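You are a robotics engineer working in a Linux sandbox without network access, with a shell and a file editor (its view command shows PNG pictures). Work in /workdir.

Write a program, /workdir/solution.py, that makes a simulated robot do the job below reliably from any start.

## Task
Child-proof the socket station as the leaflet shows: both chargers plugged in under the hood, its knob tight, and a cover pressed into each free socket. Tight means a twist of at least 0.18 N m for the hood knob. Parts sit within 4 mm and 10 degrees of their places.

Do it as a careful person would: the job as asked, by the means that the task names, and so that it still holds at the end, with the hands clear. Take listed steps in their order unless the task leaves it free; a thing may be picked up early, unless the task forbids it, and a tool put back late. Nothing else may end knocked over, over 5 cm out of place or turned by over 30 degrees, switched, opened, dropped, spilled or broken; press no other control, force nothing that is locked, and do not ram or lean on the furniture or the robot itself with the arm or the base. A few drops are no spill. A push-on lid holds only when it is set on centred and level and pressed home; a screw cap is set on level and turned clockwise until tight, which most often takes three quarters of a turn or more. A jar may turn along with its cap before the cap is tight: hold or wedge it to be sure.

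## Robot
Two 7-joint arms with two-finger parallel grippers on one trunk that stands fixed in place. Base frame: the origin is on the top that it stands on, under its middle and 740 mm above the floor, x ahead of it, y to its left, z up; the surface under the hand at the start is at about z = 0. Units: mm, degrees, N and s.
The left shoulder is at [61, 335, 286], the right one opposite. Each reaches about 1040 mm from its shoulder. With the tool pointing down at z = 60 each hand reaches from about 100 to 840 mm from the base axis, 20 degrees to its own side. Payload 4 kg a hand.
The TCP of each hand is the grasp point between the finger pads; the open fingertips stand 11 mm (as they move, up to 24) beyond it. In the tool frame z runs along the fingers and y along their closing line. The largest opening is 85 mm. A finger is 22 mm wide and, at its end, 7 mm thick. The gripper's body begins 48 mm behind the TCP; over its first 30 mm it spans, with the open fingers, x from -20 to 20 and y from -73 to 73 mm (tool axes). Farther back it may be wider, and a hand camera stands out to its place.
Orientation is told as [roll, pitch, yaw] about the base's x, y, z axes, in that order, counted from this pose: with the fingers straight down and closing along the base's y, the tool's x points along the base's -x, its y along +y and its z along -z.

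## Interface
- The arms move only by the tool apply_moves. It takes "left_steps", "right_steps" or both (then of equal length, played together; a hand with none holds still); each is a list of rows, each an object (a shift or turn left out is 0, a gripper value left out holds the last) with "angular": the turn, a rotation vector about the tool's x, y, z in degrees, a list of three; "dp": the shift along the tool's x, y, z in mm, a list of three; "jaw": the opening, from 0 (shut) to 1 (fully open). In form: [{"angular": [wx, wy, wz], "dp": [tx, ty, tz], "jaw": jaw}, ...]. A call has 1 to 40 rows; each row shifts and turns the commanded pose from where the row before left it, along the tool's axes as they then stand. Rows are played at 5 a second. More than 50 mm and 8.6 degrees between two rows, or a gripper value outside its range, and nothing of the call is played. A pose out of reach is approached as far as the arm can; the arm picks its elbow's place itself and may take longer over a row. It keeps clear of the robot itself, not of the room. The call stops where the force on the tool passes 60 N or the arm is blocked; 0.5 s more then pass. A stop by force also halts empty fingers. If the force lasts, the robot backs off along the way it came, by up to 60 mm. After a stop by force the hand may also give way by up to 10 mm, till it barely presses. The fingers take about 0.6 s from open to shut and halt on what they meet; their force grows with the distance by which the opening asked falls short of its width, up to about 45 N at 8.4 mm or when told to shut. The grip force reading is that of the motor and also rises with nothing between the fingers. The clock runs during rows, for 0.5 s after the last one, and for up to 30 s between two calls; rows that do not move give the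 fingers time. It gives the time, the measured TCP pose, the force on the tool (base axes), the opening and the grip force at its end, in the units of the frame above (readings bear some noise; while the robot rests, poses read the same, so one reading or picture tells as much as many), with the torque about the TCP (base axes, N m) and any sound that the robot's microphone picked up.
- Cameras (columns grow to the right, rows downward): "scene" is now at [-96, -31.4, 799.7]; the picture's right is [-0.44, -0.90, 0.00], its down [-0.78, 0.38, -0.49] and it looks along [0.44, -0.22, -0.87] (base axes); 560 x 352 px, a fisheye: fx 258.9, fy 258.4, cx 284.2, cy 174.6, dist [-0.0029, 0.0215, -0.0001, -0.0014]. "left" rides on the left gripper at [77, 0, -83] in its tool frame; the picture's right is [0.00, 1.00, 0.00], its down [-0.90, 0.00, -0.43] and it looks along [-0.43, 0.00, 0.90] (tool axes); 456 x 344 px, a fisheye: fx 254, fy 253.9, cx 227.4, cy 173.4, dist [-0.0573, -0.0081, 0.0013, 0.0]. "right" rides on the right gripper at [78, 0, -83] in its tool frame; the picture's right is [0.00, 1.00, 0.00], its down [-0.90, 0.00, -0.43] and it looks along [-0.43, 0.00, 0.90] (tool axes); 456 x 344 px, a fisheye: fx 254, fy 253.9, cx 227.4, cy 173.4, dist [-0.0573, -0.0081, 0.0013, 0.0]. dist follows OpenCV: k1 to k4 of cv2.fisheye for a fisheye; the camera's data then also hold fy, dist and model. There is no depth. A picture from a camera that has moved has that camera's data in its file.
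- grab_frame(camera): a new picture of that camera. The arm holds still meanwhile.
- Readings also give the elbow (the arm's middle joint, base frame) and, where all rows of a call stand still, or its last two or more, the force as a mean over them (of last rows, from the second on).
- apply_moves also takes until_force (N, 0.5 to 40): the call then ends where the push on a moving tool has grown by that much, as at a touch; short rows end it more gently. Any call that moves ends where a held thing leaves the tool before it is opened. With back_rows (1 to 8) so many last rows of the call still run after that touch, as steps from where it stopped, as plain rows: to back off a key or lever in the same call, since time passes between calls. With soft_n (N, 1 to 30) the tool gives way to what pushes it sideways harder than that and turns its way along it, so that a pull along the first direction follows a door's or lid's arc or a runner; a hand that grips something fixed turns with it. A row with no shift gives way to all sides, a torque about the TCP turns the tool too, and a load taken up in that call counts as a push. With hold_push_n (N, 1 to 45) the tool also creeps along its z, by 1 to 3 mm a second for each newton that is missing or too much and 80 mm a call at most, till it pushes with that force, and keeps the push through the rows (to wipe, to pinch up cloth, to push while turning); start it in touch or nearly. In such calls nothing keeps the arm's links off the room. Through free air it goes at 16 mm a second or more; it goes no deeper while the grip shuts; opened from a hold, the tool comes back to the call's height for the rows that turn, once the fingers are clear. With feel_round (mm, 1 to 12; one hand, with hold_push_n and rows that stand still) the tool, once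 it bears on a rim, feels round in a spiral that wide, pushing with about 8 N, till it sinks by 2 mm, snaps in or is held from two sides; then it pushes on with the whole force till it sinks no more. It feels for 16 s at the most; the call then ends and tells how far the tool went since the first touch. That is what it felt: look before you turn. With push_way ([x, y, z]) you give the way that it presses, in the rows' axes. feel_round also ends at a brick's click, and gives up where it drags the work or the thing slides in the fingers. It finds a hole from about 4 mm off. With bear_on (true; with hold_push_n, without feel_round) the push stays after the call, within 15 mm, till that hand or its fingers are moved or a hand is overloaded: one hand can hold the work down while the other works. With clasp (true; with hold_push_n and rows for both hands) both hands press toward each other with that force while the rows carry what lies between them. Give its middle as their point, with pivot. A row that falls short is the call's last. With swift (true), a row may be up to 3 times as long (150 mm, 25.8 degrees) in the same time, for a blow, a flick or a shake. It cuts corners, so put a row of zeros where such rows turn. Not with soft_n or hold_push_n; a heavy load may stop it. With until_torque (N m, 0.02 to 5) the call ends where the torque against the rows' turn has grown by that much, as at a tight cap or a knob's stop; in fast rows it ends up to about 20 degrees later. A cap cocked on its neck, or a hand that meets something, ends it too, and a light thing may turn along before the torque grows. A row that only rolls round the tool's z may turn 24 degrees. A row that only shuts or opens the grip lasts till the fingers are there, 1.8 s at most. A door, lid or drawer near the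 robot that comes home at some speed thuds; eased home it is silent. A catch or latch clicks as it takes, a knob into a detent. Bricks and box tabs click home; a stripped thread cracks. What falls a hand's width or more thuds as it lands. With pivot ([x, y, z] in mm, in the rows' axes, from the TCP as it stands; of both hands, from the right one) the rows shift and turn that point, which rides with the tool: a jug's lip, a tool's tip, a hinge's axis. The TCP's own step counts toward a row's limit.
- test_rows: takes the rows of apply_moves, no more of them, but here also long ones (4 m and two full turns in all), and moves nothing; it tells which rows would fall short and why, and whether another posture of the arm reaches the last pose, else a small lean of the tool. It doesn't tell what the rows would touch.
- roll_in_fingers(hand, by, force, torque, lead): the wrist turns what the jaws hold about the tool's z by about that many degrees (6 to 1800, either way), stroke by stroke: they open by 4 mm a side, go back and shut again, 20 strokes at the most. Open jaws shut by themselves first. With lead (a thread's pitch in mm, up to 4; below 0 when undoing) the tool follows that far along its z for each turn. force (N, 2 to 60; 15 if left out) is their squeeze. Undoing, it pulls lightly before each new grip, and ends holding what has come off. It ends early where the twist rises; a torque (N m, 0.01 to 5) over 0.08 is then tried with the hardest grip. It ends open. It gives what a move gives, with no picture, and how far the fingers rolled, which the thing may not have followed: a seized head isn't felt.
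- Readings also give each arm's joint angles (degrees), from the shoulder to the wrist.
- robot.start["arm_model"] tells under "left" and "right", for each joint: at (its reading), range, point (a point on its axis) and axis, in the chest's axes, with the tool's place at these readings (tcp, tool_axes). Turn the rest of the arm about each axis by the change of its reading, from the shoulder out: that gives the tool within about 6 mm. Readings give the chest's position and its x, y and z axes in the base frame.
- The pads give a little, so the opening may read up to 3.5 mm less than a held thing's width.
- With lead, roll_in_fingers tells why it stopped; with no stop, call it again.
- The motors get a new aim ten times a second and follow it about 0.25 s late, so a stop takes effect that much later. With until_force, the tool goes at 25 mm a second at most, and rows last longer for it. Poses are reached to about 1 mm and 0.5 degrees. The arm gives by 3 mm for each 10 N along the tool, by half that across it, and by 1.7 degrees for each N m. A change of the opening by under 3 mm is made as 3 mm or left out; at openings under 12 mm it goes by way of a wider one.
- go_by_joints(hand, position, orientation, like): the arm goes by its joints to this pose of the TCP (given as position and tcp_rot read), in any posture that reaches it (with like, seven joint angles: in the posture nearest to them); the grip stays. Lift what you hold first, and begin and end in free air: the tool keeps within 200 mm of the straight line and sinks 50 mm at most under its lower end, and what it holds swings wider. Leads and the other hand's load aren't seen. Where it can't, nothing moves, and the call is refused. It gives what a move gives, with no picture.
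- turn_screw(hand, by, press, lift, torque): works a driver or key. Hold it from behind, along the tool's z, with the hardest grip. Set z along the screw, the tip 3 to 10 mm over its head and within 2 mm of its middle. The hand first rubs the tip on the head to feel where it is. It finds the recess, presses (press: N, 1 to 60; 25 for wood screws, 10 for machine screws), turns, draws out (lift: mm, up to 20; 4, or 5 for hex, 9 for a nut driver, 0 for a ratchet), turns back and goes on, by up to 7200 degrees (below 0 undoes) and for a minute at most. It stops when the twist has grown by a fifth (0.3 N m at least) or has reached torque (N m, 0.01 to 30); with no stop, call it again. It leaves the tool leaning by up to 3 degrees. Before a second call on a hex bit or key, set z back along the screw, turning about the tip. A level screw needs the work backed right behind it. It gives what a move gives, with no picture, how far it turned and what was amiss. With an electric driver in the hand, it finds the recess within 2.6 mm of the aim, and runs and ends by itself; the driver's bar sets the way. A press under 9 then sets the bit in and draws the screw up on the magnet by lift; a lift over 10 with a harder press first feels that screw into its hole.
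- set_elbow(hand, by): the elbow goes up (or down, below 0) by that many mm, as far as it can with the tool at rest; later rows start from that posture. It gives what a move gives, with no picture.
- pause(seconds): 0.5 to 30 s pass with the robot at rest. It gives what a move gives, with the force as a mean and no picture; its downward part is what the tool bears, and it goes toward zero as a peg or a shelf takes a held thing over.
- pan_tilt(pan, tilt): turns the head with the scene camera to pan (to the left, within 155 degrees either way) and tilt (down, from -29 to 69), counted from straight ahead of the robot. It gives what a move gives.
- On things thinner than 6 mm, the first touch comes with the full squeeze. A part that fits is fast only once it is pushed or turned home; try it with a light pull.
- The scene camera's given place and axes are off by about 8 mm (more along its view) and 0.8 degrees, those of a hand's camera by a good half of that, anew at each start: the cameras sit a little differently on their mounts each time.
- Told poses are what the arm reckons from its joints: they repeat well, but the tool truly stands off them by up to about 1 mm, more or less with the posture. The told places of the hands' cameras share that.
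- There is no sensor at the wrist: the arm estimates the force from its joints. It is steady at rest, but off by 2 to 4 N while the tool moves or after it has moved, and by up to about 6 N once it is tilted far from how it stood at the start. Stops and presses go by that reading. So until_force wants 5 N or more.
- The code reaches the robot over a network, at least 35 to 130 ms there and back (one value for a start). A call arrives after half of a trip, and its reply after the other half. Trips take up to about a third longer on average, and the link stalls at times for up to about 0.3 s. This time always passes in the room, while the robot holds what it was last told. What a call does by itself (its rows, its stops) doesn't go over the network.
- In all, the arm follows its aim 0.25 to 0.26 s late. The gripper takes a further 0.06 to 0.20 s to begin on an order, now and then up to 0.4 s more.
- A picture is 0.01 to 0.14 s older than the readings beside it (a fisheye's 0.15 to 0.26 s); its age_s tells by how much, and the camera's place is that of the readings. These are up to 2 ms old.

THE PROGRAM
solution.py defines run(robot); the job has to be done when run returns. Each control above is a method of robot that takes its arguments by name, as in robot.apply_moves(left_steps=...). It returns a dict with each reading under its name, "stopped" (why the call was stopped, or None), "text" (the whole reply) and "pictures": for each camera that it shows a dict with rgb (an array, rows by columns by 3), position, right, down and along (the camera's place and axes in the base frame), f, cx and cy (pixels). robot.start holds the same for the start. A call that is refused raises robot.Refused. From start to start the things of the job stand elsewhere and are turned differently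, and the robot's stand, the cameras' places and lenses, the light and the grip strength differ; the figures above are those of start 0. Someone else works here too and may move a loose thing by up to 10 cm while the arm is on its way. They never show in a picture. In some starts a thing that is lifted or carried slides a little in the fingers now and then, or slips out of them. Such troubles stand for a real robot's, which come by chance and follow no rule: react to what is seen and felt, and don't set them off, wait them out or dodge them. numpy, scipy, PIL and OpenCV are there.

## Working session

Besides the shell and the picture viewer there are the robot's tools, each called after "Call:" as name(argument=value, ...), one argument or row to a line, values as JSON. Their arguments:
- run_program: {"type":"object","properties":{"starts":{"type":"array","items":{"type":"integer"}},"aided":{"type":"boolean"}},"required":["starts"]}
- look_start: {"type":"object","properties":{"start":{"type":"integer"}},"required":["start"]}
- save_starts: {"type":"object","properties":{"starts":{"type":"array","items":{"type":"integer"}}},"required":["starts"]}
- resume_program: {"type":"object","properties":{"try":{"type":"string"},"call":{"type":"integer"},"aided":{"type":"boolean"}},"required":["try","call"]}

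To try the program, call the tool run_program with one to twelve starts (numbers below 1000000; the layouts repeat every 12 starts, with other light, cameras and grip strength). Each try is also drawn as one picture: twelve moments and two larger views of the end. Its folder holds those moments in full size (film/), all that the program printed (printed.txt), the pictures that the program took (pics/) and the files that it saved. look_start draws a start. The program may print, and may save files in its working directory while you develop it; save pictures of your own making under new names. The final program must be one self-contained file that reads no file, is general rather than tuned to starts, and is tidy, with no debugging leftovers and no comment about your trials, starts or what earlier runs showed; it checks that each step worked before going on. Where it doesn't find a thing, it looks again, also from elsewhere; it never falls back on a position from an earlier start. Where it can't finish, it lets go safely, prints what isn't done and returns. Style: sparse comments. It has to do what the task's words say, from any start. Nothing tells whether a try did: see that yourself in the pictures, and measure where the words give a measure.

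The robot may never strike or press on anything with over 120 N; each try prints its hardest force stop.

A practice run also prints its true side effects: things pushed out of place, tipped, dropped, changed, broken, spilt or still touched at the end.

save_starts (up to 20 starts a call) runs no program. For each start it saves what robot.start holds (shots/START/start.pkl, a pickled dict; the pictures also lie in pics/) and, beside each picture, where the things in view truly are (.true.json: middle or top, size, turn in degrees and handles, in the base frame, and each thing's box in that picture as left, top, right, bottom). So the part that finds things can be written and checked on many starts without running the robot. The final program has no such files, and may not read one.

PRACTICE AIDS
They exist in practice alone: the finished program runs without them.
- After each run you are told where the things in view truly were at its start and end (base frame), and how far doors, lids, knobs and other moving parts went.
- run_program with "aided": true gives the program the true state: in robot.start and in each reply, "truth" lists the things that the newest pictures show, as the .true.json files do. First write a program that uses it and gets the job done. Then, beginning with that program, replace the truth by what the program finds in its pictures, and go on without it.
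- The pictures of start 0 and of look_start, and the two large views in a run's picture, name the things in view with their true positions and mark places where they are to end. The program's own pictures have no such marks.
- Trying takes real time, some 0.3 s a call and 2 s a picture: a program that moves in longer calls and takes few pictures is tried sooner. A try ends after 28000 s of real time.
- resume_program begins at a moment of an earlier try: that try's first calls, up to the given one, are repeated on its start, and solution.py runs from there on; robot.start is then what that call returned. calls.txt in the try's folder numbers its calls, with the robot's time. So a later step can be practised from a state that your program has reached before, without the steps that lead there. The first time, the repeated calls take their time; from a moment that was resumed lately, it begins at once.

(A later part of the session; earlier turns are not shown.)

Call:
resume_program(
  try="012_start0",
  call=190,
  aided=true,
)

```text
start 0: the program ran to its end; ended at 457 s after 35 calls; force stops 0; side effects: bar cover3 is still touched; picture: runs/014_start0/film.png
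truly, at the start (base frame, mm): charger hood middle [371.0, 318.0, 25.0], turned -106.0 degrees; wall charger middle [343.0, 223.0, 34.0], turned -82.0 degrees; wall charger middle [287.0, 215.0, 34.0], turned -82.0 degrees; socket cover middle [232.0, 208.0, 21.0], turned -82.0 degrees; socket cover middle [176.0, 200.0, 21.0], turned -82.0 degrees; socket cover middle [306.0, -402.0, 21.0], turned -123.0 degrees; socket cover middle [259.0, -372.0, 21.0], turned -123.0 degrees; socket cover middle [212.0, -341.0, 21.0], turned -123.0 degrees; socket cover middle [165.0, -310.0, 21.0], turned -123.0 degrees; hood knob middle [77.0, 180.0, 9.0], turned 156.0 degrees; socket leaflet middle [557.0, -97.0, 133.0], turned -85.0 degrees; plug rail middle [260.0, 212.0, 11.0], turned -82.0 degrees; plug rail middle [236.0, -356.0, 11.0], turned -123.0 degrees
truly, at the end (base frame, mm): charger hood middle [371.0, 318.0, 25.0], turned -106.0 degrees; wall charger middle [300.0, 123.0, 46.0], turned 0.0 degrees; wall charger middle [240.0, 123.0, 46.0], turned -180.0 degrees; socket cover middle [300.0, -180.0, 33.0], turned 0.0 degrees; socket cover middle [300.0, 55.0, 33.0], turned 0.0 degrees; socket cover middle [234.0, 60.0, 56.0], turned -7.0 degrees; socket cover middle [259.0, -372.0, 21.0], turned -123.0 degrees; socket cover middle [212.0, -341.0, 21.0], turned -123.0 degrees; socket cover middle [165.0, -310.0, 21.0], turned -123.0 degrees; hood knob middle [77.0, 180.0, 9.0], turned 156.0 degrees; plug rail middle [260.0, 211.0, 11.0], turned -82.0 degrees; socket leaflet middle [557.0, -97.0, 133.0], turned -85.0 degrees; plug rail middle [236.0, -356.0, 11.0], turned -123.0 degrees
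]
#0 414s push r [240.  58.  74.  -0.  -6. -77.] err [ 0.6 -0.4  0.6] [-0.1  0.1 -0.2] F [1. 0. 1.] w 32.5 q [ -5. 103.  28.]
#0 415s push r [240.  58.  68.  -0.  -6. -77.] err [ 0.4 -0.5  7.6] [-0.1  0.1 -0.2] F [ 1. -0.  1.] w 32.5 q [ -5. 103.  28.] stopped in row 4 (right hand): the force on the tool changed by as much as was asked; the commanded pose now lies on the row's line, as far along as the tool got
#0 432s feel r [240.  55.  70.  -0.  -6. -89.] err [-0.6 -2.9  2.8] [ -1.7  -0.9 -11.5] F [ 0. -8. 10.] w 32.5 q [ -6. 104.  26.] the right tool went since the first touch: [-1.0, -5.0, -1.8]
_width: 32.5
right_gripper_force: 44.4
right_joint angles: [63.9, 37.0, -5.6, 103.6, 10.4, 45.6, 26.1]
right_elbow: [175.9, -105.1, 621.9]
right joints allow a turn about the tool's z of: [250.0, -200.0]
the right tool went since the first touch: [-1.0, -5.0, -1.8]
chest position: [-0.0, -0.0, 285.8]
chest axes: [[1.0, 0.0, 0.0001], [0.0, 1.0, 0.0], [-0.0001, 0.0, 1.0]]
head pan, tilt: [0.1, 62.0]
[([240.0, 53.0, 47.0], 11.0, 9)]
#0 434s push r [240.  52.  85.   0.  -7. -78.] err [-0.4  4.  -3.3] [-0.2  0.9  0.1] F [-0.  0. -2.] w 32.5 q [ -6. 103.  26.]
after [-0.4  4.  -3.3]
#0 436s push r [239.  56.  94.   0.  -6. -78.] err [-0.1 -0.2  0.1] [0. 0. 0.] F [ 0. -0. -1.] w 32.5 q [ -6. 103.  27.]
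#0 437s push r [240.  55.  74.  -0.  -6. -95.] err [-0.2  0.2  0.5] [-0.1 -0.  -0.2] F [-1.  1.  1.] w 32.5 q [ -3. 103.  15.]
#0 439s push r [240.  55.  68.  -0.  -6. -95.] err [-0.2  0.2  6.7] [-0.1 -0.1 -0.2] F [-2. -0.  1.] w 32.5 q [ -3. 103.  15.] stopped in row 5 (right hand): the force on the tool changed by as much as was asked; the commanded pose now lies on the row's line, as far along as the tool got
#0 456s feel r [240.  55.  70.  -0.  -6. -89.] err [-5.4  4.2  2.7] [ 0.8 -0.1  6.2] F [ 2. -3. 10.] w 32.9 q [ -4. 102.  13.] the right tool went since the first touch: [-5.2, 3.9, -1.0]
ht_width: 32.9
right_gripper_force: 44.3
right_joint angles: [64.3, 37.5, -3.8, 102.2, 5.4, 46.4, 13.2]
right_elbow: [176.0, -102.1, 620.1]
right joints allow a turn about the tool's z of: [230.0, -210.0]
the right tool went since the first touch: [-5.2, 3.9, -1.0]
chest position: [-0.0, -0.0, 285.8]
chest axes: [[1.0, 0.0, 0.0001], [0.0, 1.0, 0.0], [-0.0001, 0.0, 1.0]]
head pan, tilt: [0.1, 62.0]
[([235.0, 60.0, 48.0], -8.0, 0)]
#0 457s push r [235.  59.  85.  -0.  -6. -95.] err [-1.1  0.4 -3.3] [-0.  -0.1 -1. ] F [-2.  1. -1.] w 32.9 q [ -4. 102.  14.]
after [-1.1  0.4 -3.3]
```

```bash
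cd /workdir && ls && wc -l src/*.py && cat build.sh && cat src/a_geo.py
```

```text
build.sh
dev
pics
runs
shots
solution.py
src
start0
  138 src/a_geo.py
  192 src/b_view.py
  108 src/c_find.py
  160 src/d_arm.py
  297 src/e_job.py
  235 src/f_work.py
   69 src/z_debug.py
 1199 total
#!/bin/sh
cd /workdir
if [ "$1" = final ]; then cat src/[a-y]_*.py | grep -v '  #D$' > solution.py; else cat src/*.py > solution.py; fi
python3 -c "import ast;ast.parse(open('/workdir/solution.py').read())"
"""Child-proofs the socket station in the leaflet's order: chargers, covers, hood, knob."""
import itertools
from dataclasses import dataclass

import cv2
import numpy as np
from scipy.optimize import least_squares, linear_sum_assignment
from scipy.spatial.transform import Rotation

# Lengths are in mm and angles in degrees. A pose is a 4x4 matrix in the base frame.
DOWN = np.diag([-1.0, 1.0, -1.0, 1.0])
FACE = 34.0
SLOT = 6.35
STUD_TOP = 62.0


def pose(p=(0, 0, 0), yaw=0.0, pitch=0.0, roll=0.0):
    T = np.eye(4)
    T[:3, :3] = Rotation.from_euler("xyz", [roll, pitch, yaw], degrees=True).as_matrix()
    T[:3, 3] = p
    return T


def twist(x):
    T = np.eye(4)
    T[:3, :3] = Rotation.from_rotvec(x[3:], degrees=True).as_matrix()
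    T[:3, 3] = x[:3]
    return T


def inv(T):
    return np.linalg.inv(T)


def apply(T, points):
    return np.asarray(points, float) @ np.swapaxes(T[..., :3, :3], -1, -2) + T[..., None, :3, 3]


def shifted(T, shift):
    T = T.copy()
    T[..., :3, 3] += shift
    return T


def raised(T, height):
    return shifted(T, [0, 0, height])


def yaw_of(T):
    return np.degrees(np.arctan2(T[1, 0], T[0, 0]))


def turn_between(A, B):
    return Rotation.from_matrix(A[:3, :3].T @ B[:3, :3]).as_rotvec(degrees=True)


def apart(A, B):
    return np.linalg.norm(A[:2, 3] - B[:2, 3])


def wrap(angle, period=360):
    return (angle + period / 2) % period - period / 2


def norm(v):
    return np.linalg.norm(v, axis=-1)


@dataclass(frozen=True, eq=False)
class Shape:
    """A rounded box with its origin in the middle of its foot. Blades are spaced along its x.
    `profile` lists (height, inset) where its edges are bevelled."""
    name: str
    size: tuple
    corner: float = 0.0
    profile: tuple = ()
    blades: float = 0.0

    @property
    def round(self):
        return self.corner == self.size[0] / 2

    @property
    def middle(self):
        return np.array([0, 0, self.size[2] / 2])

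    def ring(self, z, inset=0.0):
        radius = max(self.corner - inset, 0)
        a = np.radians(np.linspace(0, 90, 10 if self.round else 4))
        quarter = np.array(self.size[:2]) / 2 - inset - radius + radius * np.c_[np.cos(a), np.sin(a)]
        xy = np.vstack([quarter * s for s in ((1, 1), (-1, 1), (-1, -1), (1, -1))])
        return np.c_[xy, np.full(len(xy), z)]

    def corners(self):
        return np.vstack([self.ring(*level) for level in self.profile or ((0,), (self.size[2],))])

    def blade_tips(self):
        return np.array([[x, y, -self.blades] for x in (-7.1, 7.1) for y in (-3.1, 3.1)])

    def distance(self, local):
        q = np.abs(local - self.middle) - np.array(self.size) / 2
        flat = q[..., :2] + self.corner
        side = norm(np.maximum(flat, 0)) + np.minimum(flat.max(-1), 0) - self.corner
        q = np.stack([side, q[..., 2]], -1)
        return norm(np.maximum(q, 0)) + np.minimum(q.max(-1), 0)


COVER = Shape("cover", (33, 33, 12), 16.5, ((0, 0), (9.5, 0), (12, 3)), 15)
CHARGER = Shape("charger", (36, 34, 38), 4, ((0, 4), (1.2, 1.2), (4, 0), (34, 0), (36.8, 1.2), (38, 4)), 15)
HOOD = Shape("hood", (112, 54, 50), 3, ((0, 0), (47, 0), (49.1, 0.9), (50, 3)))
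KNOB = Shape("knob", (30, 30, 18), 15, ((0, 0), (17, 0), (18, 1)))
RAIL = Shape("rail", (44, 230, 22))
BLOCK = Shape("block", (120, 136, FACE), 6)
POST = Shape("post", (11, 11, STUD_TOP), 5.5)
LEAFLET = Shape("leaflet", (10, 430, 300))
COLUMN = Shape("column", (130, 130, 900), 65)
TABLE = Shape("table", (4000, 4000, 100))


@dataclass(eq=False)
class Thing:
    shape: Shape
    T: np.ndarray

    @property
    def centre(self):
        return apply(self.T, self.shape.middle)[0]

    def distance(self, points):
        return self.shape.distance((points - self.T[:3, 3]) @ self.T[:3, :3])


class Trouble(Exception):
    """A step did not work; it can be tried again after a new look."""


class Blocked(Trouble):
    """The arm cannot take that pose."""
```

```bash
cd /workdir && cat src/b_view.py src/c_find.py
```

```text
class View:
    """A fisheye picture with its camera's pose; `mount` corrects the told pose."""

    def __init__(self, picture, mount=np.eye(4)):
        self.rgb = picture["rgb"].astype(np.float32)
        self.grey = self.rgb.mean(2)
        self.lab = cv2.cvtColor(cv2.GaussianBlur(self.rgb, (0, 0), 0.8) / 255, cv2.COLOR_RGB2Lab)
        u, _, vt = np.linalg.svd(np.array([picture[k] for k in ("right", "down", "along")], float).T)
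        self.told = pose(picture["position"])
        self.told[:3, :3] = u @ vt
        self.focal = np.array([picture["f"], picture["fy"]])
        self.centre = np.array([picture["cx"], picture["cy"]])
        self.dist = np.r_[picture["dist"][::-1], 1]
        self.correct(mount)

    def correct(self, mount):
        T = self.told @ mount
        self.eye, self.axes = T[:3, 3], T[:3, :3]
        return self

    def project(self, points):
        q = (np.asarray(points, float) - self.eye) @ self.axes
        r = norm(q[..., :2]) + 1e-9
        t = np.arctan2(r, q[..., 2])
        return q[..., :2] * (t * np.polyval(self.dist, t * t) / r)[..., None] * self.focal + self.centre

    def ray(self, pixels):
        m = (np.asarray(pixels, float) - self.centre) / self.focal
        t = d = norm(m) + 1e-9
        for _ in range(12):
            t = d / np.polyval(self.dist, t * t)
        return np.concatenate([m * (np.sin(t) / d)[..., None], np.cos(t)[..., None]], -1) @ self.axes.T

    def at(self, pixels, z):
        ray = self.ray(pixels)
        return self.eye + ray * ((z - self.eye[2]) / np.minimum(ray[..., 2], -0.02))[..., None]

    def inside(self, pixels, margin=3):
        return ((pixels > margin) & (pixels < np.array(self.rgb.shape[1::-1]) - 1 - margin)).all(-1)

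    def sample(self, image, pixels):
        pixels = pixels.astype(np.float32)
        return cv2.remap(image, pixels[..., 0], pixels[..., 1], cv2.INTER_LINEAR)

    def flat(self, image, T, half, step):
        """The image as it lies on the xy plane of T, with each cell's place."""
        x, y = grid(half, step)
        places = apply(T, np.stack([x, y, 0 * x], -1))
        return self.sample(image, self.project(places)), places

    def likeness(self, shape):
        """How much each pixel has the shape's colour; over 1 counts as a match."""
        light, a, b = np.moveaxis(self.lab, -1, 0)
        if shape is COVER:
            return (a - 0.6 * np.maximum(b, 0)) / 9.5
        if shape is HOOD:
            return np.minimum(-a - 0.4 * b, -2 * a) / 9
        if shape is KNOB:
            return np.minimum(b / (light + 16) / 0.42, (b - 1.5 * a) / 12)
        if shape is RAIL:
            warmth = np.clip(4 * (a + b), 0, 255).astype(np.uint8)
            return (warmth - cv2.medianBlur(warmth, 161).astype(np.float32)) / 32
        return (cv2.GaussianBlur(b, (0, 0), 5) - b) / 6


def grid(half, step):
    return np.meshgrid(*[np.arange(-round(h / step), round(h / step) + 1) * step for h in half], indexing="ij")


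def patch(x, y, centre, half):
    return ((abs(x - centre[0]) <= half[0]) & (abs(y - centre[1]) <= half[1])).astype(np.float32)


def correlate(flat, template, faint):
    """Normalised correlation, in which contrast fainter than `faint` counts for little."""
    template = (template - template.mean()).astype(np.float32)
    even = np.full_like(template, 1 / template.size)
    flat = flat - flat.mean()
    spread = cv2.matchTemplate(flat * flat, even, cv2.TM_CCORR) - cv2.matchTemplate(flat, even, cv2.TM_CCORR) ** 2
    scale = template.std() * template.size * np.sqrt(np.maximum(spread, 0) + faint ** 2)
    return cv2.matchTemplate(flat, template, cv2.TM_CCORR) / scale


def match(view, image, T, reach, template, step, faint, yaws=(0,), count=1, spacing=0):
    """The best places and turns of a flat template round T, as (score, pose)."""
    edge = np.array(template.shape) // 2
    hits = []
    for yaw in yaws:
        turned = T @ pose(yaw=yaw)
        flat, places = view.flat(image, turned, reach + edge * step, step)
        score = correlate(flat, template, faint)
        places = places[edge[0]:, edge[1]:][:score.shape[0], :score.shape[1]]
        for _ in range(count):
            i, k = np.unravel_index(score.argmax(), score.shape)
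            found = turned.copy()
            found[:3, 3] = places[i, k]
            if 0 < i < score.shape[0] - 1 and 0 < k < score.shape[1] - 1:
                found = found @ pose([step * summit(*score[i - 1:i + 2, k]), step * summit(*score[i, k - 1:k + 2]), 0])
                hits.append((score[i, k], found))
            score[norm(places - places[i, k]) <= spacing] = -1
    best = []
    for score, found in sorted(hits, key=lambda hit: -hit[0]):
        if len(best) < count and all(apart(found, other) > spacing for _, other in best):
            best.append((score, found))
    return best


def summit(before, peak, after):
    return np.clip((after - before) / (2 * (2 * peak - before - after) + 1e-9), -0.5, 0.5)


def outline(view, shape, T):
    """Points on the shape's silhouette in its own frame, their pixels and the outward normals."""
    corners = shape.corners()
    rays = apply(T, corners) - view.eye
    axis = rays.mean(0)
    plane = rays @ np.linalg.svd(axis[None])[2][1:].T / (rays @ axis)[:, None] * norm(axis) ** 2
    hull = corners[cv2.convexHull(plane.astype(np.float32), returnPoints=False)[:, 0]]
    hull = np.vstack([hull, hull[:1]])
    run = np.r_[0, np.cumsum(norm(np.diff(view.project(apply(T, hull)), axis=0)))]
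    stops = np.linspace(0, run[-1], int(np.clip(run[-1] / 2, 24, 200)), endpoint=False)
    points = np.stack([np.interp(stops, run, hull[:, i]) for i in range(3)], -1)
    pixels = view.project(apply(T, points))
    along = np.roll(pixels, -1, 0) - np.roll(pixels, 1, 0)
    normals = along[:, ::-1] * [1, -1] / (norm(along)[:, None] + 1e-9)
    return points, pixels, normals * np.sign((normals * (pixels - pixels.mean(0))).sum())


def edge_offsets(view, image, pixels, normals, reach):
    """How far along each normal the strongest edge lies, and its strength."""
    steps = np.arange(-reach - 1.5, reach + 1.6, 0.5)
    profile = view.sample(image, pixels[:, None] + steps[None, :, None] * normals[:, None])
    change = profile[:, :-4] - profile[:, 4:]
    change = norm(change) if change.ndim == 3 else change
    peak = (change[:, 1:-1] >= change[:, :-2]) & (change[:, 1:-1] > change[:, 2:])
    merit = peak * change[:, 1:-1] * (1 - 0.5 * (steps[3:-3] / reach) ** 2)
    best, rows = merit.argmax(1) + 1, np.arange(len(pixels))
    offsets = steps[best + 2] + 0.5 * summit(change[rows, best - 1], change[rows, best], change[rows, best + 1])
    return offsets, np.where((merit.max(1) > 0) & view.inside(pixels), change[rows, best], 0)


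def find_port(view, T, reach, yaws=(0,)):
    """The blue port on the top of a charger at about T, as the charger's pose."""
    x, y = grid((8, 5), 0.5)
    template = cv2.GaussianBlur(patch(x, y, (0, 0), (5.5, 1.3)), (0, 0), 1.5)
    top = pose([0, 0, CHARGER.size[2]])
    hits = match(view, -view.lab[..., 2], T @ top, reach, template, 0.5, 0.7, yaws)
    return hits[0][1] @ inv(top) if hits and hits[0][0] > 0.7 else None


def port_marks(view, T, reach):
    found, top = find_port(view, T, reach), [0, 0, CHARGER.size[2]]
    if found is None:
        return []
    normals = np.tile(np.eye(2), (20, 1))
    return [(view, np.tile(top, (40, 1)), view.project(apply(found, top)), normals, np.ones(40, bool))]


def fit(views, shape, T, slack, reaches=(8, 5, 3, 2, 2), axes=None):
    """Moves T till the silhouette lies on the pictures' edges. `slack` is the doubt in the three
    shifts and three turns about the shape's middle, along `axes`. Gives the pose and the share
    of the outline that lies on an edge."""
    about = np.eye(4) if axes is None else axes.copy()
    about[:3, 3] = apply(T, shape.middle)[0]
    slack, back = np.array(slack, float), inv(about)
    x, now = np.zeros(6), T
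    for reach in reaches:
        seen = []
        for view in views:
            points, pixels, normals = outline(view, shape, now)
            if reach > 2 and shape is not CHARGER:
                image, least = np.clip(view.likeness(shape), 0, 1.6), 0.25
            else:
                image, least = view.rgb, 10
            offsets, strength = edge_offsets(view, image, pixels, normals, reach)
            seen.append((view, points, pixels + offsets[:, None] * normals, normals, strength > least))
            if shape is CHARGER:
                seen += port_marks(view, now, reach + 2)

        def misses(x):
            moved = about @ twist(x * slack) @ back @ T
            return np.concatenate([((v.project(apply(moved, p)) - goal) * n).sum(1)[ok] for v, p, goal, n, ok in seen])

        for scale in (reach / 2, reach / 3, reach / 4):
            r = misses(x)
            J = np.stack([(misses(x + 1e-3 * e) - r) * 1e3 for e in np.eye(6)], 1)
            weighted = J.T / (1 + (r / scale) ** 2) / 4
            x = x - np.linalg.solve(weighted @ J + np.eye(6), weighted @ r + x)
        now = about @ twist(x * slack) @ back @ T
    return now, (abs(misses(x)) < 1).sum() / sum(len(s[1]) for s in seen)


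def find_blocks(view):
    """The two white socket blocks, the left one first, as poses of their faces."""
    x, y = grid((76, 84), 4)
    template = cv2.GaussianBlur(patch(x, y, (0, 0), (60, 68)), (0, 0), 1)
    hits = match(view, view.rgb.min(2), pose([300, 0, FACE]), np.array([260, 420]), template, 4, 10,
                 range(-40, 41, 10), count=2, spacing=120)
    if len(hits) < 2 or hits[1][0] < 0.6:
        return None
    return sorted((T for _, T in hits), key=lambda T: -T[1, 3])


def find_leaflet(view, blocks):
    """The leaflet, from the foot of its sheet behind the blocks."""
    x, y = grid((32, 232), 4)
    template = patch(x, y, (32, 0), (32, 210))
    red, green, _ = np.moveaxis(cv2.GaussianBlur(view.rgb, (0, 0), 1) + 8, -1, 0)
    paper = np.log(green) + 4 * np.clip(np.log(green / red), -0.2, 0.05)
    behind = np.mean([T[:3, 3] for T in blocks], 0) + [230, 0, -FACE]
    hits = match(view, paper, pose(behind), np.array([140, 260]), template, 4, 0.05, range(-30, 31, 3))
    return Thing(LEAFLET, hits[0][1] @ pose(pitch=27)) if hits and hits[0][0] > 0.5 else None


def find_rail(view, rider):
    """The rail under a part that seems to stand at pose `rider`."""
    x, y = grid((32, 125), 1.5)
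    template = patch(x, y, (0, 0), (22, 115)) - patch(x, y, (0, 0), (8, 105))
    image = np.clip(view.likeness(RAIL), 0, 2) * (view.likeness(COVER) < 1)
    hits = match(view, image, rider, np.array([4.5, 105]), template, 1.5, 0.3, range(0, 180, 4))
    if hits:
        hits = match(view, image, hits[0][1], 6, template, 1.5, 0.3, np.arange(-4, 4.1, 0.5))
    print("   rail", hits and (round(hits[0][0], 2), hits[0][1][:2, 3], round(yaw_of(hits[0][1]), 1)))  #D
    return raised(hits[0][1], -RAIL.size[2]) if hits and hits[0][0] > 0.3 else None


def find_blobs(view, shape, z):
    """Rough poses of all patches with the shape's colour and size, for a foot at height z."""
    mask = (view.likeness(shape) > 1).astype(np.uint8)
    height = z + shape.size[2] * (1 if shape is CHARGER else 0.6)
    full = 45 if shape is CHARGER else shape.size[0] * shape.size[1]
    found = []
    for contour in cv2.findContours(mask, cv2.RETR_EXTERNAL, cv2.CHAIN_APPROX_NONE)[0]:
        places = view.at(contour[:, 0], height)[:, :2].astype(np.float32)
        if len(places) > 7 and 0.25 * full < cv2.contourArea(cv2.convexHull(places)) < 3 * full:
            centre, sides, angle = cv2.minAreaRect(places)
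            found.append(pose([*centre, z], angle + 90 * (sides[0] < sides[1])))
    return found


def socket_spots(pitch):
    return [(x, y * pitch) for x in (30, -30) for y in (1, -1)]


def find_face(view, near):
    """A block's face by its pattern of plates, as (score, pose, half the pitch of its columns)."""
    x, y = grid((54, 60), 1)
    hits = []
    for pitch in (30, 34):
        template = np.zeros(x.shape, np.float32)
        for sx, sy in socket_spots(pitch):
            template -= patch(x, y, (sx, sy), (20, 20))
            template -= 4 * sum(patch(x, y, (sx + d, sy), (1.2, 3.75)) for d in (SLOT, -SLOT))
        found = match(view, view.grey, near, 30, cv2.GaussianBlur(template, (0, 0), 1.2), 1, 3, range(-12, 13, 2))
        hits += [(*hit, pitch) for hit in found]
    return max(hits, key=lambda hit: hit[0], default=(0, near, 0))


def find_slots(view, face, pitch, reach=2.5):
    """The open slots of a block, as (point on its face, pixel)."""
    x, y = grid((4, 6.4), 0.4)
    template = -cv2.GaussianBlur(patch(x, y, (0, 0), (1.1, 3.75)), (0, 0), 1.8)
    seen = []
    for (sx, sy), d in itertools.product(socket_spots(pitch), (SLOT, -SLOT)):
        point = [sx + d, sy, 0]
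        for score, T in match(view, view.grey, face @ pose(point), reach, template, 0.4, 4):
            if score > 0.8 and view.inside(view.project(T[:3, 3]), 12):
                seen.append((point, view.project(T[:3, 3])))
    return seen


def solve_mount(sightings, face):
    """The camera's mounting error and the block's pose, from slots seen from several sides."""
    def unpack(x):
        return twist(x[:6]), face @ pose([x[6], x[7], 0], x[8])

    def misses(x):
        mount, block = unpack(x)
        return np.concatenate([view.correct(mount).project(apply(block, point))[0] - pixel
                               for view, point, pixel in sightings] + [x[:3] / 30, x[3:6] / 3])

    result = least_squares(misses, np.zeros(9), loss="soft_l1", f_scale=0.3)
    return (*unpack(result.x), np.median(abs(result.fun)))


def refine_face(view, face, pitch, free=False):
    """The block's pose as this picture shows it, and how many slots told so."""
    seen = find_slots(view, face, pitch)
    if len(seen) < 2:
        return face, 0
    points, pixels = map(np.array, zip(*seen))

    def misses(x):
        moved = face @ pose([x[0], x[1], 0], x[2])
        return np.r_[(view.project(apply(moved, points)) - pixels).ravel(), x[:2] / 4, x[2] * (0.1 if free else 2)]

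    x = least_squares(misses, np.zeros(3), loss="soft_l1", f_scale=0.4).x
    return face @ pose([x[0], x[1], 0], x[2]), len(seen)
```

```bash
cd /workdir && cat src/d_arm.py src/z_debug.py
```

```text
def fingertip(opening):
    """How far the fingertips stand beyond the TCP."""
    return np.interp(opening, [0, 20, 33, 44, 54, 70, 85], [23.8, 24.3, 23.1, 22.1, 20.2, 16.1, 11.1])


def hand_spheres(opening):
    """The hand as spheres (x, y, z, radius) in the tool frame."""
    tip, half = fingertip(opening), opening / 2
    balls = []
    for side in (1, -1):
        balls += [(x, side * (half + 3.5), tip - back, 3.5) for x in (-7.5, 0, 7.5) for back in (3.5, 14, 25)]
        balls += [(0, side * (half + 10), tip - 42, 12), (0, side * (half + 13), -45, 20),
                  (0, side * 28, -70, 32), (77, side * 28, -92, 22)]
    balls += [(77, 0, -92, 22)] + [(0, 0, z, 48) for z in (-120, -170, -220, -270, -310)]
    return np.array(balls, float)


def beyond(value, limit, scale):
    return (np.maximum(value - limit, 0) / scale) ** 2


class Arm:
    """One arm: its geometry, and moves that keep track of the commanded pose."""

    def __init__(self, robot, name):
        self.robot, self.name, self.reply = robot, name, robot.start
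        model = robot.start["arm_model"][name]
        points = np.array(model["point"]) @ np.array(robot.start["chest axes"]) + robot.start["chest position"]
        self.shoulder = np.r_[points[0, :2], points[1, 2]]
        self.links = norm(np.diff(np.array(model["point"][1::2] + [model["tcp"]]), axis=0))
        self.sense = np.sign(model["axis"][0][2]) * np.array([1, 0, -1, 0, -1, 0, -1]) + [0, 1, 0, 1, 0, 1, 0]
        self.side = np.sign(self.shoulder[1])
        self.aim = self.measured
        self.mount = np.eye(4)
        self.faces = {}
        self.held = None
        self.parked = False

    def read(self, key):
        return self.reply[f"{self.name}_{key}"]

    @property
    def measured(self):
        return pose(self.read("position"), *self.read("tcp_rot")[::-1]) @ DOWN

    def joints_for(self, T):
        """Joint angles for tool poses with the elbow up; nan where out of reach."""
        upper, fore, hand = self.links
        wrist = T[..., :3, 3] - hand * T[..., :3, 2] - self.shoulder
        with np.errstate(invalid="ignore"):
            bend = np.arccos((norm(wrist) ** 2 - upper ** 2 - fore ** 2) / (2 * upper * fore))
        swing = np.arctan2(wrist[..., 1], wrist[..., 0])
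        lean = np.arctan2(norm(wrist[..., :2]), wrist[..., 2]) - np.arctan2(
            fore * np.sin(bend), upper + fore * np.cos(bend))
        forearm = Rotation.from_euler("ZY", np.stack([swing, np.nan_to_num(lean + bend)], -1)).as_matrix()
        M = np.swapaxes(forearm, -1, -2) @ T[..., :3, :3] * [-1, -1, 1]
        angles = [swing, lean, 0 * swing, bend, np.arctan2(M[..., 1, 2], M[..., 0, 2]),
                  np.arccos(np.clip(M[..., 2, 2], -1, 1)), np.arctan2(M[..., 2, 1], -M[..., 2, 0])]
        return np.degrees(np.stack(angles, -1)) * self.sense

    def pose_for(self, joints):
        q = np.asarray(joints) * self.sense
        T = pose(self.shoulder, q[0], q[1])
        for length, (turn, bend) in zip(self.links, (q[2:4], q[4:6], (q[6] + 180, 0))):
            T = T @ pose([0, 0, length], turn, bend)
        return T

    def strain(self, T):
        """A cost that grows toward the joints' limits and is infinite at them."""
        bend, roll, wrist, spin = np.moveaxis(abs(self.joints_for(T)[..., 3:]), -1, 0)
        cost = (beyond(bend, 130, 6) + beyond(-bend, -40, 10) + beyond(spin, 135, 15) + beyond(roll, 70, 25)
                + beyond(-wrist, -25, 8) + beyond(wrist, 100, 6))
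        fine = (bend > 14) & (bend < 143) & (spin < 165) & (roll < 150) & (wrist > 8) & (wrist < 113)
        return np.where(fine, cost, np.inf)

    def rows(self, T, step):
        shift, turn = T[:3, 3] - self.aim[:3, 3], turn_between(self.aim, T)
        count = int(np.ceil(max(norm(shift) / step, norm(turn) / 6, 1)))
        axes = [(self.aim @ twist(np.r_[0, 0, 0, turn * i / count]))[:3, :3] for i in range(count)]
        return [{"dp": (shift @ R / count).tolist(), "angular": (turn / count).tolist()} for R in axes]

    def play(self, rows, **options):
        self.reply = self.robot.apply_moves(**{f"{self.name}_steps": rows}, **options)
        return self.reply["stopped"]

    def reaches(self, T):
        return "every row" in self.robot.test_rows(**{f"{self.name}_steps": self.rows(T, 40)})["text"]

    def push(self, T, step, **options):
        """A straight move that may meet something. Tells whether it was stopped."""
        stopped = self.play(self.rows(T, step) + [{}], **options)
        self.aim = self.measured if stopped else T
        log(self, "push", T)  #D
        self.check_grip()
        return stopped

    def slide(self, T, step=25):
        """A straight move through free air."""
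        for _ in range(3):
            stopped = self.push(T, step)
            if not stopped and norm(self.measured[:3, 3] - T[:3, 3]) < 2:
                return
            self.aim = self.measured
            if stopped:
                break
        raise Trouble(f"the {self.name} hand did not get where it was sent")

    def swing(self, T):
        """A move by the joints."""
        angles = Rotation.from_matrix((T @ DOWN)[:3, :3]).as_euler("xyz", degrees=True)
        try:
            self.reply = self.robot.go_by_joints(hand=self.name, position=T[:3, 3].tolist(),
                                                 orientation=angles.tolist(), like=self.joints_for(T).tolist())
        except self.robot.Refused as why:
            raise Blocked(str(why)) from why
        arrived = not self.reply["stopped"] and norm(self.measured[:3, 3] - T[:3, 3]) < 5
        self.aim = T if arrived else self.measured
        log(self, "swing", T)  #D
        self.check_grip()
        if not arrived:
            raise Trouble(f"the {self.name} arm was stopped on its way")

    def jaw(self, opening):
        self.play([{"jaw": opening / 85}, {}])
        log(self, "jaw", self.aim)  #D

    def check_grip(self):
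        if self.held and ("left the tool" in self.reply["text"] or self.read("width") < 8):
            name, self.held = self.held.shape.name, None
            raise Trouble(f"the {name} slipped out of the fingers")

    def look(self):
        self.reply = self.robot.pause(seconds=0.5)
        self.check_grip()
        view = View(self.robot.grab_frame(camera=self.name)["pictures"][self.name], self.mount)
        log(self, "look", self.aim)  #D
        return view

    def spheres(self, opening=None):
        balls = hand_spheres(self.read("width") if opening is None else opening)
        if self.held:
            shape = self.held.shape
            points = apply(self.held.T, np.vstack([shape.corners()[::3], shape.blade_tips()]))
            balls = np.vstack([balls, np.c_[points, np.zeros(len(points))]])
        return balls

    def route(self, A, B, depth=2):
        """Poses to pass so that moves by the joints stay near the straight line from A to B."""
        middle = self.pose_for((self.joints_for(A) + self.joints_for(B)) / 2)
        stray = (A[:3, 3] + B[:3, 3]) / 2 - middle[:3, 3]
        via = shifted(middle, stray)
        if depth == 0 or norm(stray * [1, 1, 2]) < 30 or self.strain(via) > 8:
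            return [B]
        return self.route(A, via, depth - 1) + self.route(via, B, depth - 1)

    def sweep(self, stops):
        joints = self.joints_for(np.array(stops))
        return np.array([self.pose_for(q) for a, b in zip(joints, joints[1:]) for q in np.linspace(a, b, 20)])


np.set_printoptions(precision=2, suppress=True, linewidth=200)
STATE = {"truth": None, "n": 0, "pics": 0}


def desc(T):
    return np.r_[T[:3, 3], Rotation.from_matrix(T[:3, :3]).as_euler("xyz", degrees=True)].round(2)


def truth_of(shape, T):
    t = [t for t in STATE["truth"] or [] if shape.name in t["name"].split()[-1]]
    if not t:
        return ""
    c = apply(T, [0, 0, (shape.size[2] - shape.blades) / 2])[0]
    t = min(t, key=lambda t: norm(np.array(t["centre"]) - c))
    return f"| mine-true {(c - t['centre']).round(1)} yaw {t['yaw']} tilt {t['tilt']}"


def log(arm, tag, T):
    r = arm.reply
    extra = [l[:220] for l in r["text"].split("\n") if l and not l.startswith(("left_", "right_", "left joints", "right joints", "time", "chest", "head"))]
    if tag == "look":
        print(f"#{STATE['n']} look {arm.name[0]} pic {STATE['pics']}")
        return
    print(f"#{STATE['n']} {r['time']:.0f}s {tag} {arm.name[0]}", desc(T @ DOWN).round(), "err", (arm.measured - T)[:3, 3].round(1), turn_between(T, arm.measured).round(1),
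          "F", np.round(arm.read("contact_force")), "w", arm.read("width"), "q", np.round(arm.read("joint angles"))[[2, 3, 6]], *extra)


class Spy:
    def __init__(self, robot):
        self._r = robot

    def __getattr__(self, name):
        f = getattr(self._r, name)
        if name in ("start", "Refused"):
            return f

        def call(**kw):
            STATE["n"] += 1
            out = f(**kw)
            if "left_position" in out:
                STATE["last"] = {k: v for k, v in out.items() if k != "pictures"}
            if name == "grab_frame":
                import pickle
                STATE["truth"] = out.get("truth")
                STATE["pics"] += 1
                job = STATE["job"]
                pickle.dump({"cam": kw["camera"], "pic": out["pictures"][kw["camera"]], "read": STATE["last"], "truth": out.get("truth"),
                             "mount": {a.name: a.mount for a in job.arms}, "faces": {a.name: dict(a.faces) for a in job.arms},
                             "held": {a.name: (a.held.shape.name, a.held.T) for a in job.arms if a.held}}, open(f"p{STATE['pics']:03d}.pkl", "wb"))
            return out
        return call


_run, _init = run, Job.__init__


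def _spy_init(self, robot):
    STATE["job"] = self
    _init(self, robot)


Job.__init__ = _spy_init


def run(robot):
    STATE.update(truth=None, n=0, pics=0)
    _run(Spy(robot))
```

```bash
cd /workdir && cat src/e_job.py
```

```text
@dataclass(frozen=True)
class Grip:
    """How a part is taken: the pads' middle line crosses its axis at `level`, and their lowest
    corner stays `gap` over its foot."""
    width: float
    opening: float
    level: float
    gap: float
    turns: tuple


ANY_TURN = tuple(range(0, 360, 15))
GRIPS = {COVER: Grip(33, 45, 6, 1.9, ANY_TURN), CHARGER: Grip(34, 43, 24, 13, (0, 180)),
         HOOD: Grip(54, 70, 39, 30, (0, 180)), KNOB: Grip(30, 44, 10, 4.5, ANY_TURN)}
TILTS = (0, 6, -6, 12, -12, 18, -18, 24, -24)
KNOB_TORQUE = 0.28


def grips_on(shape):
    """All tool poses for taking a part, in the part's frame, with a cost for their tilt."""
    grip, poses, costs = GRIPS[shape], [], []
    for turn, tilt in itertools.product(grip.turns, TILTS):
        a, aside = np.radians(tilt), np.clip(tilt / 3, -5, 5) * (shape is COVER)
        reach = (grip.level - grip.gap - 11 * abs(np.sin(a)) + aside * np.sin(a)) / np.cos(a)
        poses.append(pose([0, 0, grip.level], turn, tilt) @ pose([-aside, 0, fingertip(grip.width) - reach]) @ DOWN)
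        costs.append((tilt / 8) ** 2)
    return np.array(poses), np.array(costs)


@dataclass(eq=False)
class Seat:
    """Where a part belongs, in the frame of a block's face."""
    shape: Shape
    block: int
    local: np.ndarray
    filled: bool = False


class Station:
    """What is known of the table, and the looking that keeps it up to date."""

    def __init__(self, robot):
        self.robot = robot
        self.arms = [Arm(robot, "left"), Arm(robot, "right")]
        self.fixed = [Thing(TABLE, pose([0, 0, -100])), Thing(COLUMN, pose())]
        self.fixed += [Thing(COLUMN, pose([*arm.shoulder[:2], 0])) for arm in self.arms]
        self.leaflet, self.head_error = None, np.zeros(3)
        self.faces, self.pitches = [], [0, 0]
        self.seats, self.loose, self.rails = [], [], []

    def place_of(self, seat, arm=None):
        return (arm.faces if arm else self.faces)[seat.block] @ seat.local

    def obstacles(self, skip=None):
        things = self.fixed + self.loose + self.rails + [Thing(BLOCK, raised(T, -FACE)) for T in self.faces]
        things += [Thing(seat.shape, self.place_of(seat)) for seat in self.seats if seat.filled]
        return [thing for thing in things + [self.leaflet] if thing and thing is not skip]

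    def gaps(self, poses, balls, skip=None):
        """The gap between the hand at each pose and each obstacle."""
        centres = apply(poses, balls[:, :3])
        return np.stack([(t.distance(centres) - balls[:, 3]).min(-1) for t in self.obstacles(skip)], -1)

    def effort(self, arm, poses, opening, rise=0, skip=None):
        """The cost of working at each pose and coming down to it from `rise` over it."""
        gaps = self.gaps(poses, hand_spheres(opening), skip)
        crowding = np.where(gaps.min(-1) > 0.5, beyond(-gaps, -12, 4).sum(-1), np.inf)
        return np.maximum(arm.strain(poses), arm.strain(raised(poses, rise))) + crowding

    def travel(self, arm, goal):
        self.make_way(arm)
        self.cross(arm, goal)

    def cross(self, arm, goal):
        """Up as far as is needed, across, and down to the goal."""
        def lifted(T, level):
            options = [raised(T, h) for h in np.arange(max(level - T[2, 3], 0), 0, -20)]
            return next((U for U in options if np.isfinite(arm.strain(U))), T)

        best = None
        for level in (0, 130, 160, 190, 230, 280, 340):
            first, last = lifted(arm.aim, level), lifted(goal, level)
            stops = [first] + arm.route(first, last)
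            path = arm.sweep(stops)
            gaps = self.gaps(path, arm.spheres())
            spare = (gaps - np.minimum(np.minimum(gaps[0], gaps[-1]) - 4, 18)).min()
            if best is None or spare > best[0]:
                best = spare, stops
            if spare >= 0:
                break
        spare, stops = best
        if spare < -12:
            raise Blocked("there is no free way")
        if stops[0] is not arm.aim:
            arm.slide(stops[0], 35)
        for T in stops[1:]:
            arm.swing(T)
        if stops[-1] is not goal:
            arm.slide(goal, 35)

    def make_way(self, arm):
        for other in self.arms:
            if other is not arm:
                self.park(other)
        if arm.parked:
            arm.swing(self.ready(arm))
            arm.parked = False

    @staticmethod
    def ready(arm):
        return pose([290, 30 * arm.side, 300], 120 * arm.side) @ DOWN

    def park(self, arm):
        if arm.parked:
            return
        if arm.aim[2, 3] < 270:
            self.cross(arm, self.ready(arm))
        arm.swing(pose([430, 420 * arm.side, 500], 180) @ DOWN)
        arm.parked = True

    def viewpoints(self, arm, point, distance, pitches=(0, 12, 25)):
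        """Tool poses that have the point in the free part of the picture, with their cost."""
        sight = pose([-77, 0, 83], pitch=-20) @ pose([0, 0, -distance])
        poses = np.array([pose(point, yaw, pitch) @ pose(-sight[:3, 3]) @ DOWN
                          for yaw in ANY_TURN for pitch in pitches])
        return poses, self.effort(arm, poses, 85) + self.glare(poses)

    @staticmethod
    def glare(poses):
        """A cost for looking away from the robot, where tops mirror the light."""
        return np.maximum(-poses[..., 0, 0], 0) ** 2

    def look_from(self, arm, poses, costs):
        for i in np.argsort(costs)[:6]:
            if np.isfinite(costs[i]):
                try:
                    self.travel(arm, poses[i])
                    return arm.look()
                except Blocked:
                    continue
        raise Trouble("no place to look from is in reach")

    def look_at(self, point, distance=260, arms=None, pitches=(12, 25)):
        options = [(arm, *self.viewpoints(arm, point, distance, pitches)) for arm in arms or self.arms]
        arm, poses, costs = min(options, key=lambda o: o[2].min() + 2 * o[0].parked)
        self.make_way(arm)
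        if arm.read("width") < 80:
            arm.jaw(85)
        return self.look_from(arm, poses, costs)

    def scene(self, pan=0, tilt=62):
        for arm in sorted(self.arms, key=lambda arm: arm.parked):
            self.park(arm)
        self.robot.pan_tilt(pan=pan, tilt=tilt)
        self.robot.pause(seconds=0.5)
        view = View(self.robot.grab_frame(camera="scene")["pictures"]["scene"])
        view.eye = view.eye + self.head_error
        return view

    def in_area(self, view, T):
        """Whether a find lies between the arms and is no picture on the leaflet."""
        if not (-60 < T[0, 3] < 620 and abs(T[1, 3]) < 550):
            return False
        return not self.leaflet or self.leaflet.distance(np.linspace(view.eye, T[:3, 3], 200)).min() > 8

    def is_seated(self, shape, view, T):
        ray = apply(T, shape.middle)[0] - view.eye
        return any(norm(np.cross(ray / norm(ray), apply(self.place_of(s), shape.middle)[0] - view.eye)) < 22
                   for s in self.seats if s.filled and s.shape is shape)

    def blobs(self, view, shape):
        found = find_blobs(view, shape, RAIL.size[2] if shape.blades else 0)
        return [T for T in found if self.in_area(view, T) and not self.is_seated(shape, view, T)]

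    def find_station(self):
        """Finds the blocks, calibrates both hand cameras on their slots, and lays out the seats."""
        for pan, tilt in ((0, 62), (0, 48), (-20, 55), (20, 55)):
            view = self.scene(pan, tilt)
            rough = find_blocks(view)
            if rough:
                break
        else:
            raise Trouble("the socket station is not in sight")
        self.faces = list(rough)
        self.leaflet = find_leaflet(view, rough)
        self.loose = [Thing(shape, T) for shape in (COVER, HOOD, KNOB) for T in self.blobs(view, shape)]
        self.fixed += [Thing(Shape("unseen", (120, 136, STUD_TOP + 5)), T) for T in rough]
        for arm, block in zip(self.arms, (1, 0)):
            self.calibrate(arm, block)
            self.measure_block(arm, 1 - block)
        del self.fixed[-2:]
        self.head_error = np.mean([(T - U)[:3, 3] for T, U in zip(self.faces, rough)], 0)
        for thing in self.loose + [self.leaflet] * bool(self.leaflet):
            thing.T = shifted(thing.T, self.head_error)
        self.lay_out_seats()

    def lay_out_seats(self):
        main = int(np.argmax(self.pitches))
        outward = np.sign(apply(inv(self.faces[main]), self.faces[1 - main][:3, 3])[0, 1] * -1)
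        post = pose([0, outward * self.pitches[main], 0])
        self.fixed.append(Thing(POST, self.faces[main] @ post))
        for block, pitch in enumerate(self.pitches):
            for x, y in socket_spots(pitch):
                shape = CHARGER if block == main and y * outward > 0 else COVER
                self.seats.append(Seat(shape, block, pose([x, y, 0])))
        self.seats += [Seat(HOOD, main, post), Seat(KNOB, main, raised(post, HOOD.size[2]))]

    def calibrate(self, arm, block):
        poses, costs = self.viewpoints(arm, self.faces[block][:3, 3], 230, (0, 25))
        spins, tilted = arm.joints_for(poses)[:, 6], np.arange(len(poses)) % 2
        sightings, good = [], 0
        for i, spin in enumerate((-130, -65, 0, 65, 130, 95, 30, -30, -95)):
            view = self.look_from(arm, poses, costs + ((spins - spin) / 10) ** 2 + 50 * (tilted != i % 2))
            score, face, pitch = find_face(view, self.faces[block])
            slots = find_slots(view, face, pitch, 3.5) if score > 0.4 else []
            print("   face", round(score, 2), face[:2, 3], pitch, len(slots))  #D
            if len(slots) >= 5:
                self.faces[block], self.pitches[block], good = face, pitch, good + 1
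                sightings += [(view, *slot) for slot in slots]
            if good >= 5:
                mount, face, miss = solve_mount(sightings, self.faces[block])
                print("   mount", desc(mount), desc(face), miss)  #D
                if miss < 0.4:
                    arm.mount = mount
                    arm.faces[block] = self.faces[block] = face
                    return
        raise Trouble(f"the {arm.name} camera could not be checked on the sockets")

    def measure_block(self, arm, block):
        poses, costs = self.viewpoints(arm, self.faces[block][:3, 3], 220)
        for _ in range(4):
            view = self.look_from(arm, poses, costs)
            costs = costs + 20 * (norm(poses[:, :3, 0] - arm.aim[:3, 0]) < 0.7)
            score, face, pitch = find_face(view, self.faces[block])
            face[:3, :3] = face[:3, :3] if not self.pitches[block] else self.faces[block][:3, :3]
            face, count = refine_face(view, face, pitch, free=not self.pitches[block])
            print("   block", round(score, 2), desc(face), pitch, count)  #D
            if score > 0.4 and count >= 5:
                arm.faces[block] = face
                if not self.pitches[block]:
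                    self.faces[block] = face
                return
        raise Trouble("a socket block could not be measured")

    def stand(self, view, shape, T):
        """The exact pose of a part that stands upright at about T, if it does."""
        if shape is CHARGER:
            T = find_port(view, T, 5, range(-20, 21, 5))
            if T is None:
                return None
        T, support = fit([view], shape, T, (8, 8, 0, 0, 0, 0 if shape.round else 6),
                         (3, 2, 2) if shape is CHARGER else (8, 5, 3, 2, 2))
        print("   stand", shape.name, desc(T), round(support, 2), truth_of(shape, T))  #D
        return T if support > (0.4 if shape is CHARGER else 0.55) else None

    def rail_under(self, view, T):
        rail = find_rail(view, T)
        if rail is not None:
            self.rails = [r for r in self.rails if apart(r.T, rail) > 150] + [Thing(RAIL, rail)]
        return rail

    def take_stock(self, view):
        """Enters every loose part that a hand's picture shows well."""
        rail = None
        for shape in (COVER, CHARGER, HOOD, KNOB):
            for T in self.blobs(view, shape):
                T = self.stand(view, shape, T) if norm(T[:3, 3] - view.eye) < 380 else None
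                if T is None:
                    continue
                if shape.blades:
                    if rail is None or Thing(RAIL, rail).distance(T[:3, 3]) > 5:
                        rail = self.rail_under(view, T)
                    if rail is None:
                        continue
                    if shape.round:
                        T = pose(T[:3, 3], yaw_of(rail))
                self.loose = [t for t in self.loose if t.shape is not shape or shape.blades and apart(t.T, T) > 30]
                self.loose.append(Thing(shape, T))

    def survey(self, shape):
        """Looks the table over anew for the parts of this shape."""
        view = self.scene()
        hints = [Thing(s, T) for s in (COVER, HOOD, KNOB) for T in self.blobs(view, s)]
        self.loose = [t for t in self.loose if t.shape is CHARGER and shape is not CHARGER] + hints
        spots = [t.centre for t in hints if t.shape is (COVER if shape.blades else shape)]
        while spots:
            group = [p for p in spots if norm(p - spots[0]) < 190]
            spots = [p for p in spots if norm(p - spots[0]) >= 190]
            self.take_stock(self.look_at(np.mean(group, 0)))
        wanted = sum(seat.shape is shape and not seat.filled for seat in self.seats)
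        for y, x in itertools.product((250, -350, -50), (330, 170)):
            if sum(t.shape is shape for t in self.loose) >= wanted:
                break
            self.take_stock(self.look_at([x, y, 20], 300))
        print("   loose", [(t.shape.name, t.T[:2, 3].round().tolist()) for t in self.loose])  #D
```

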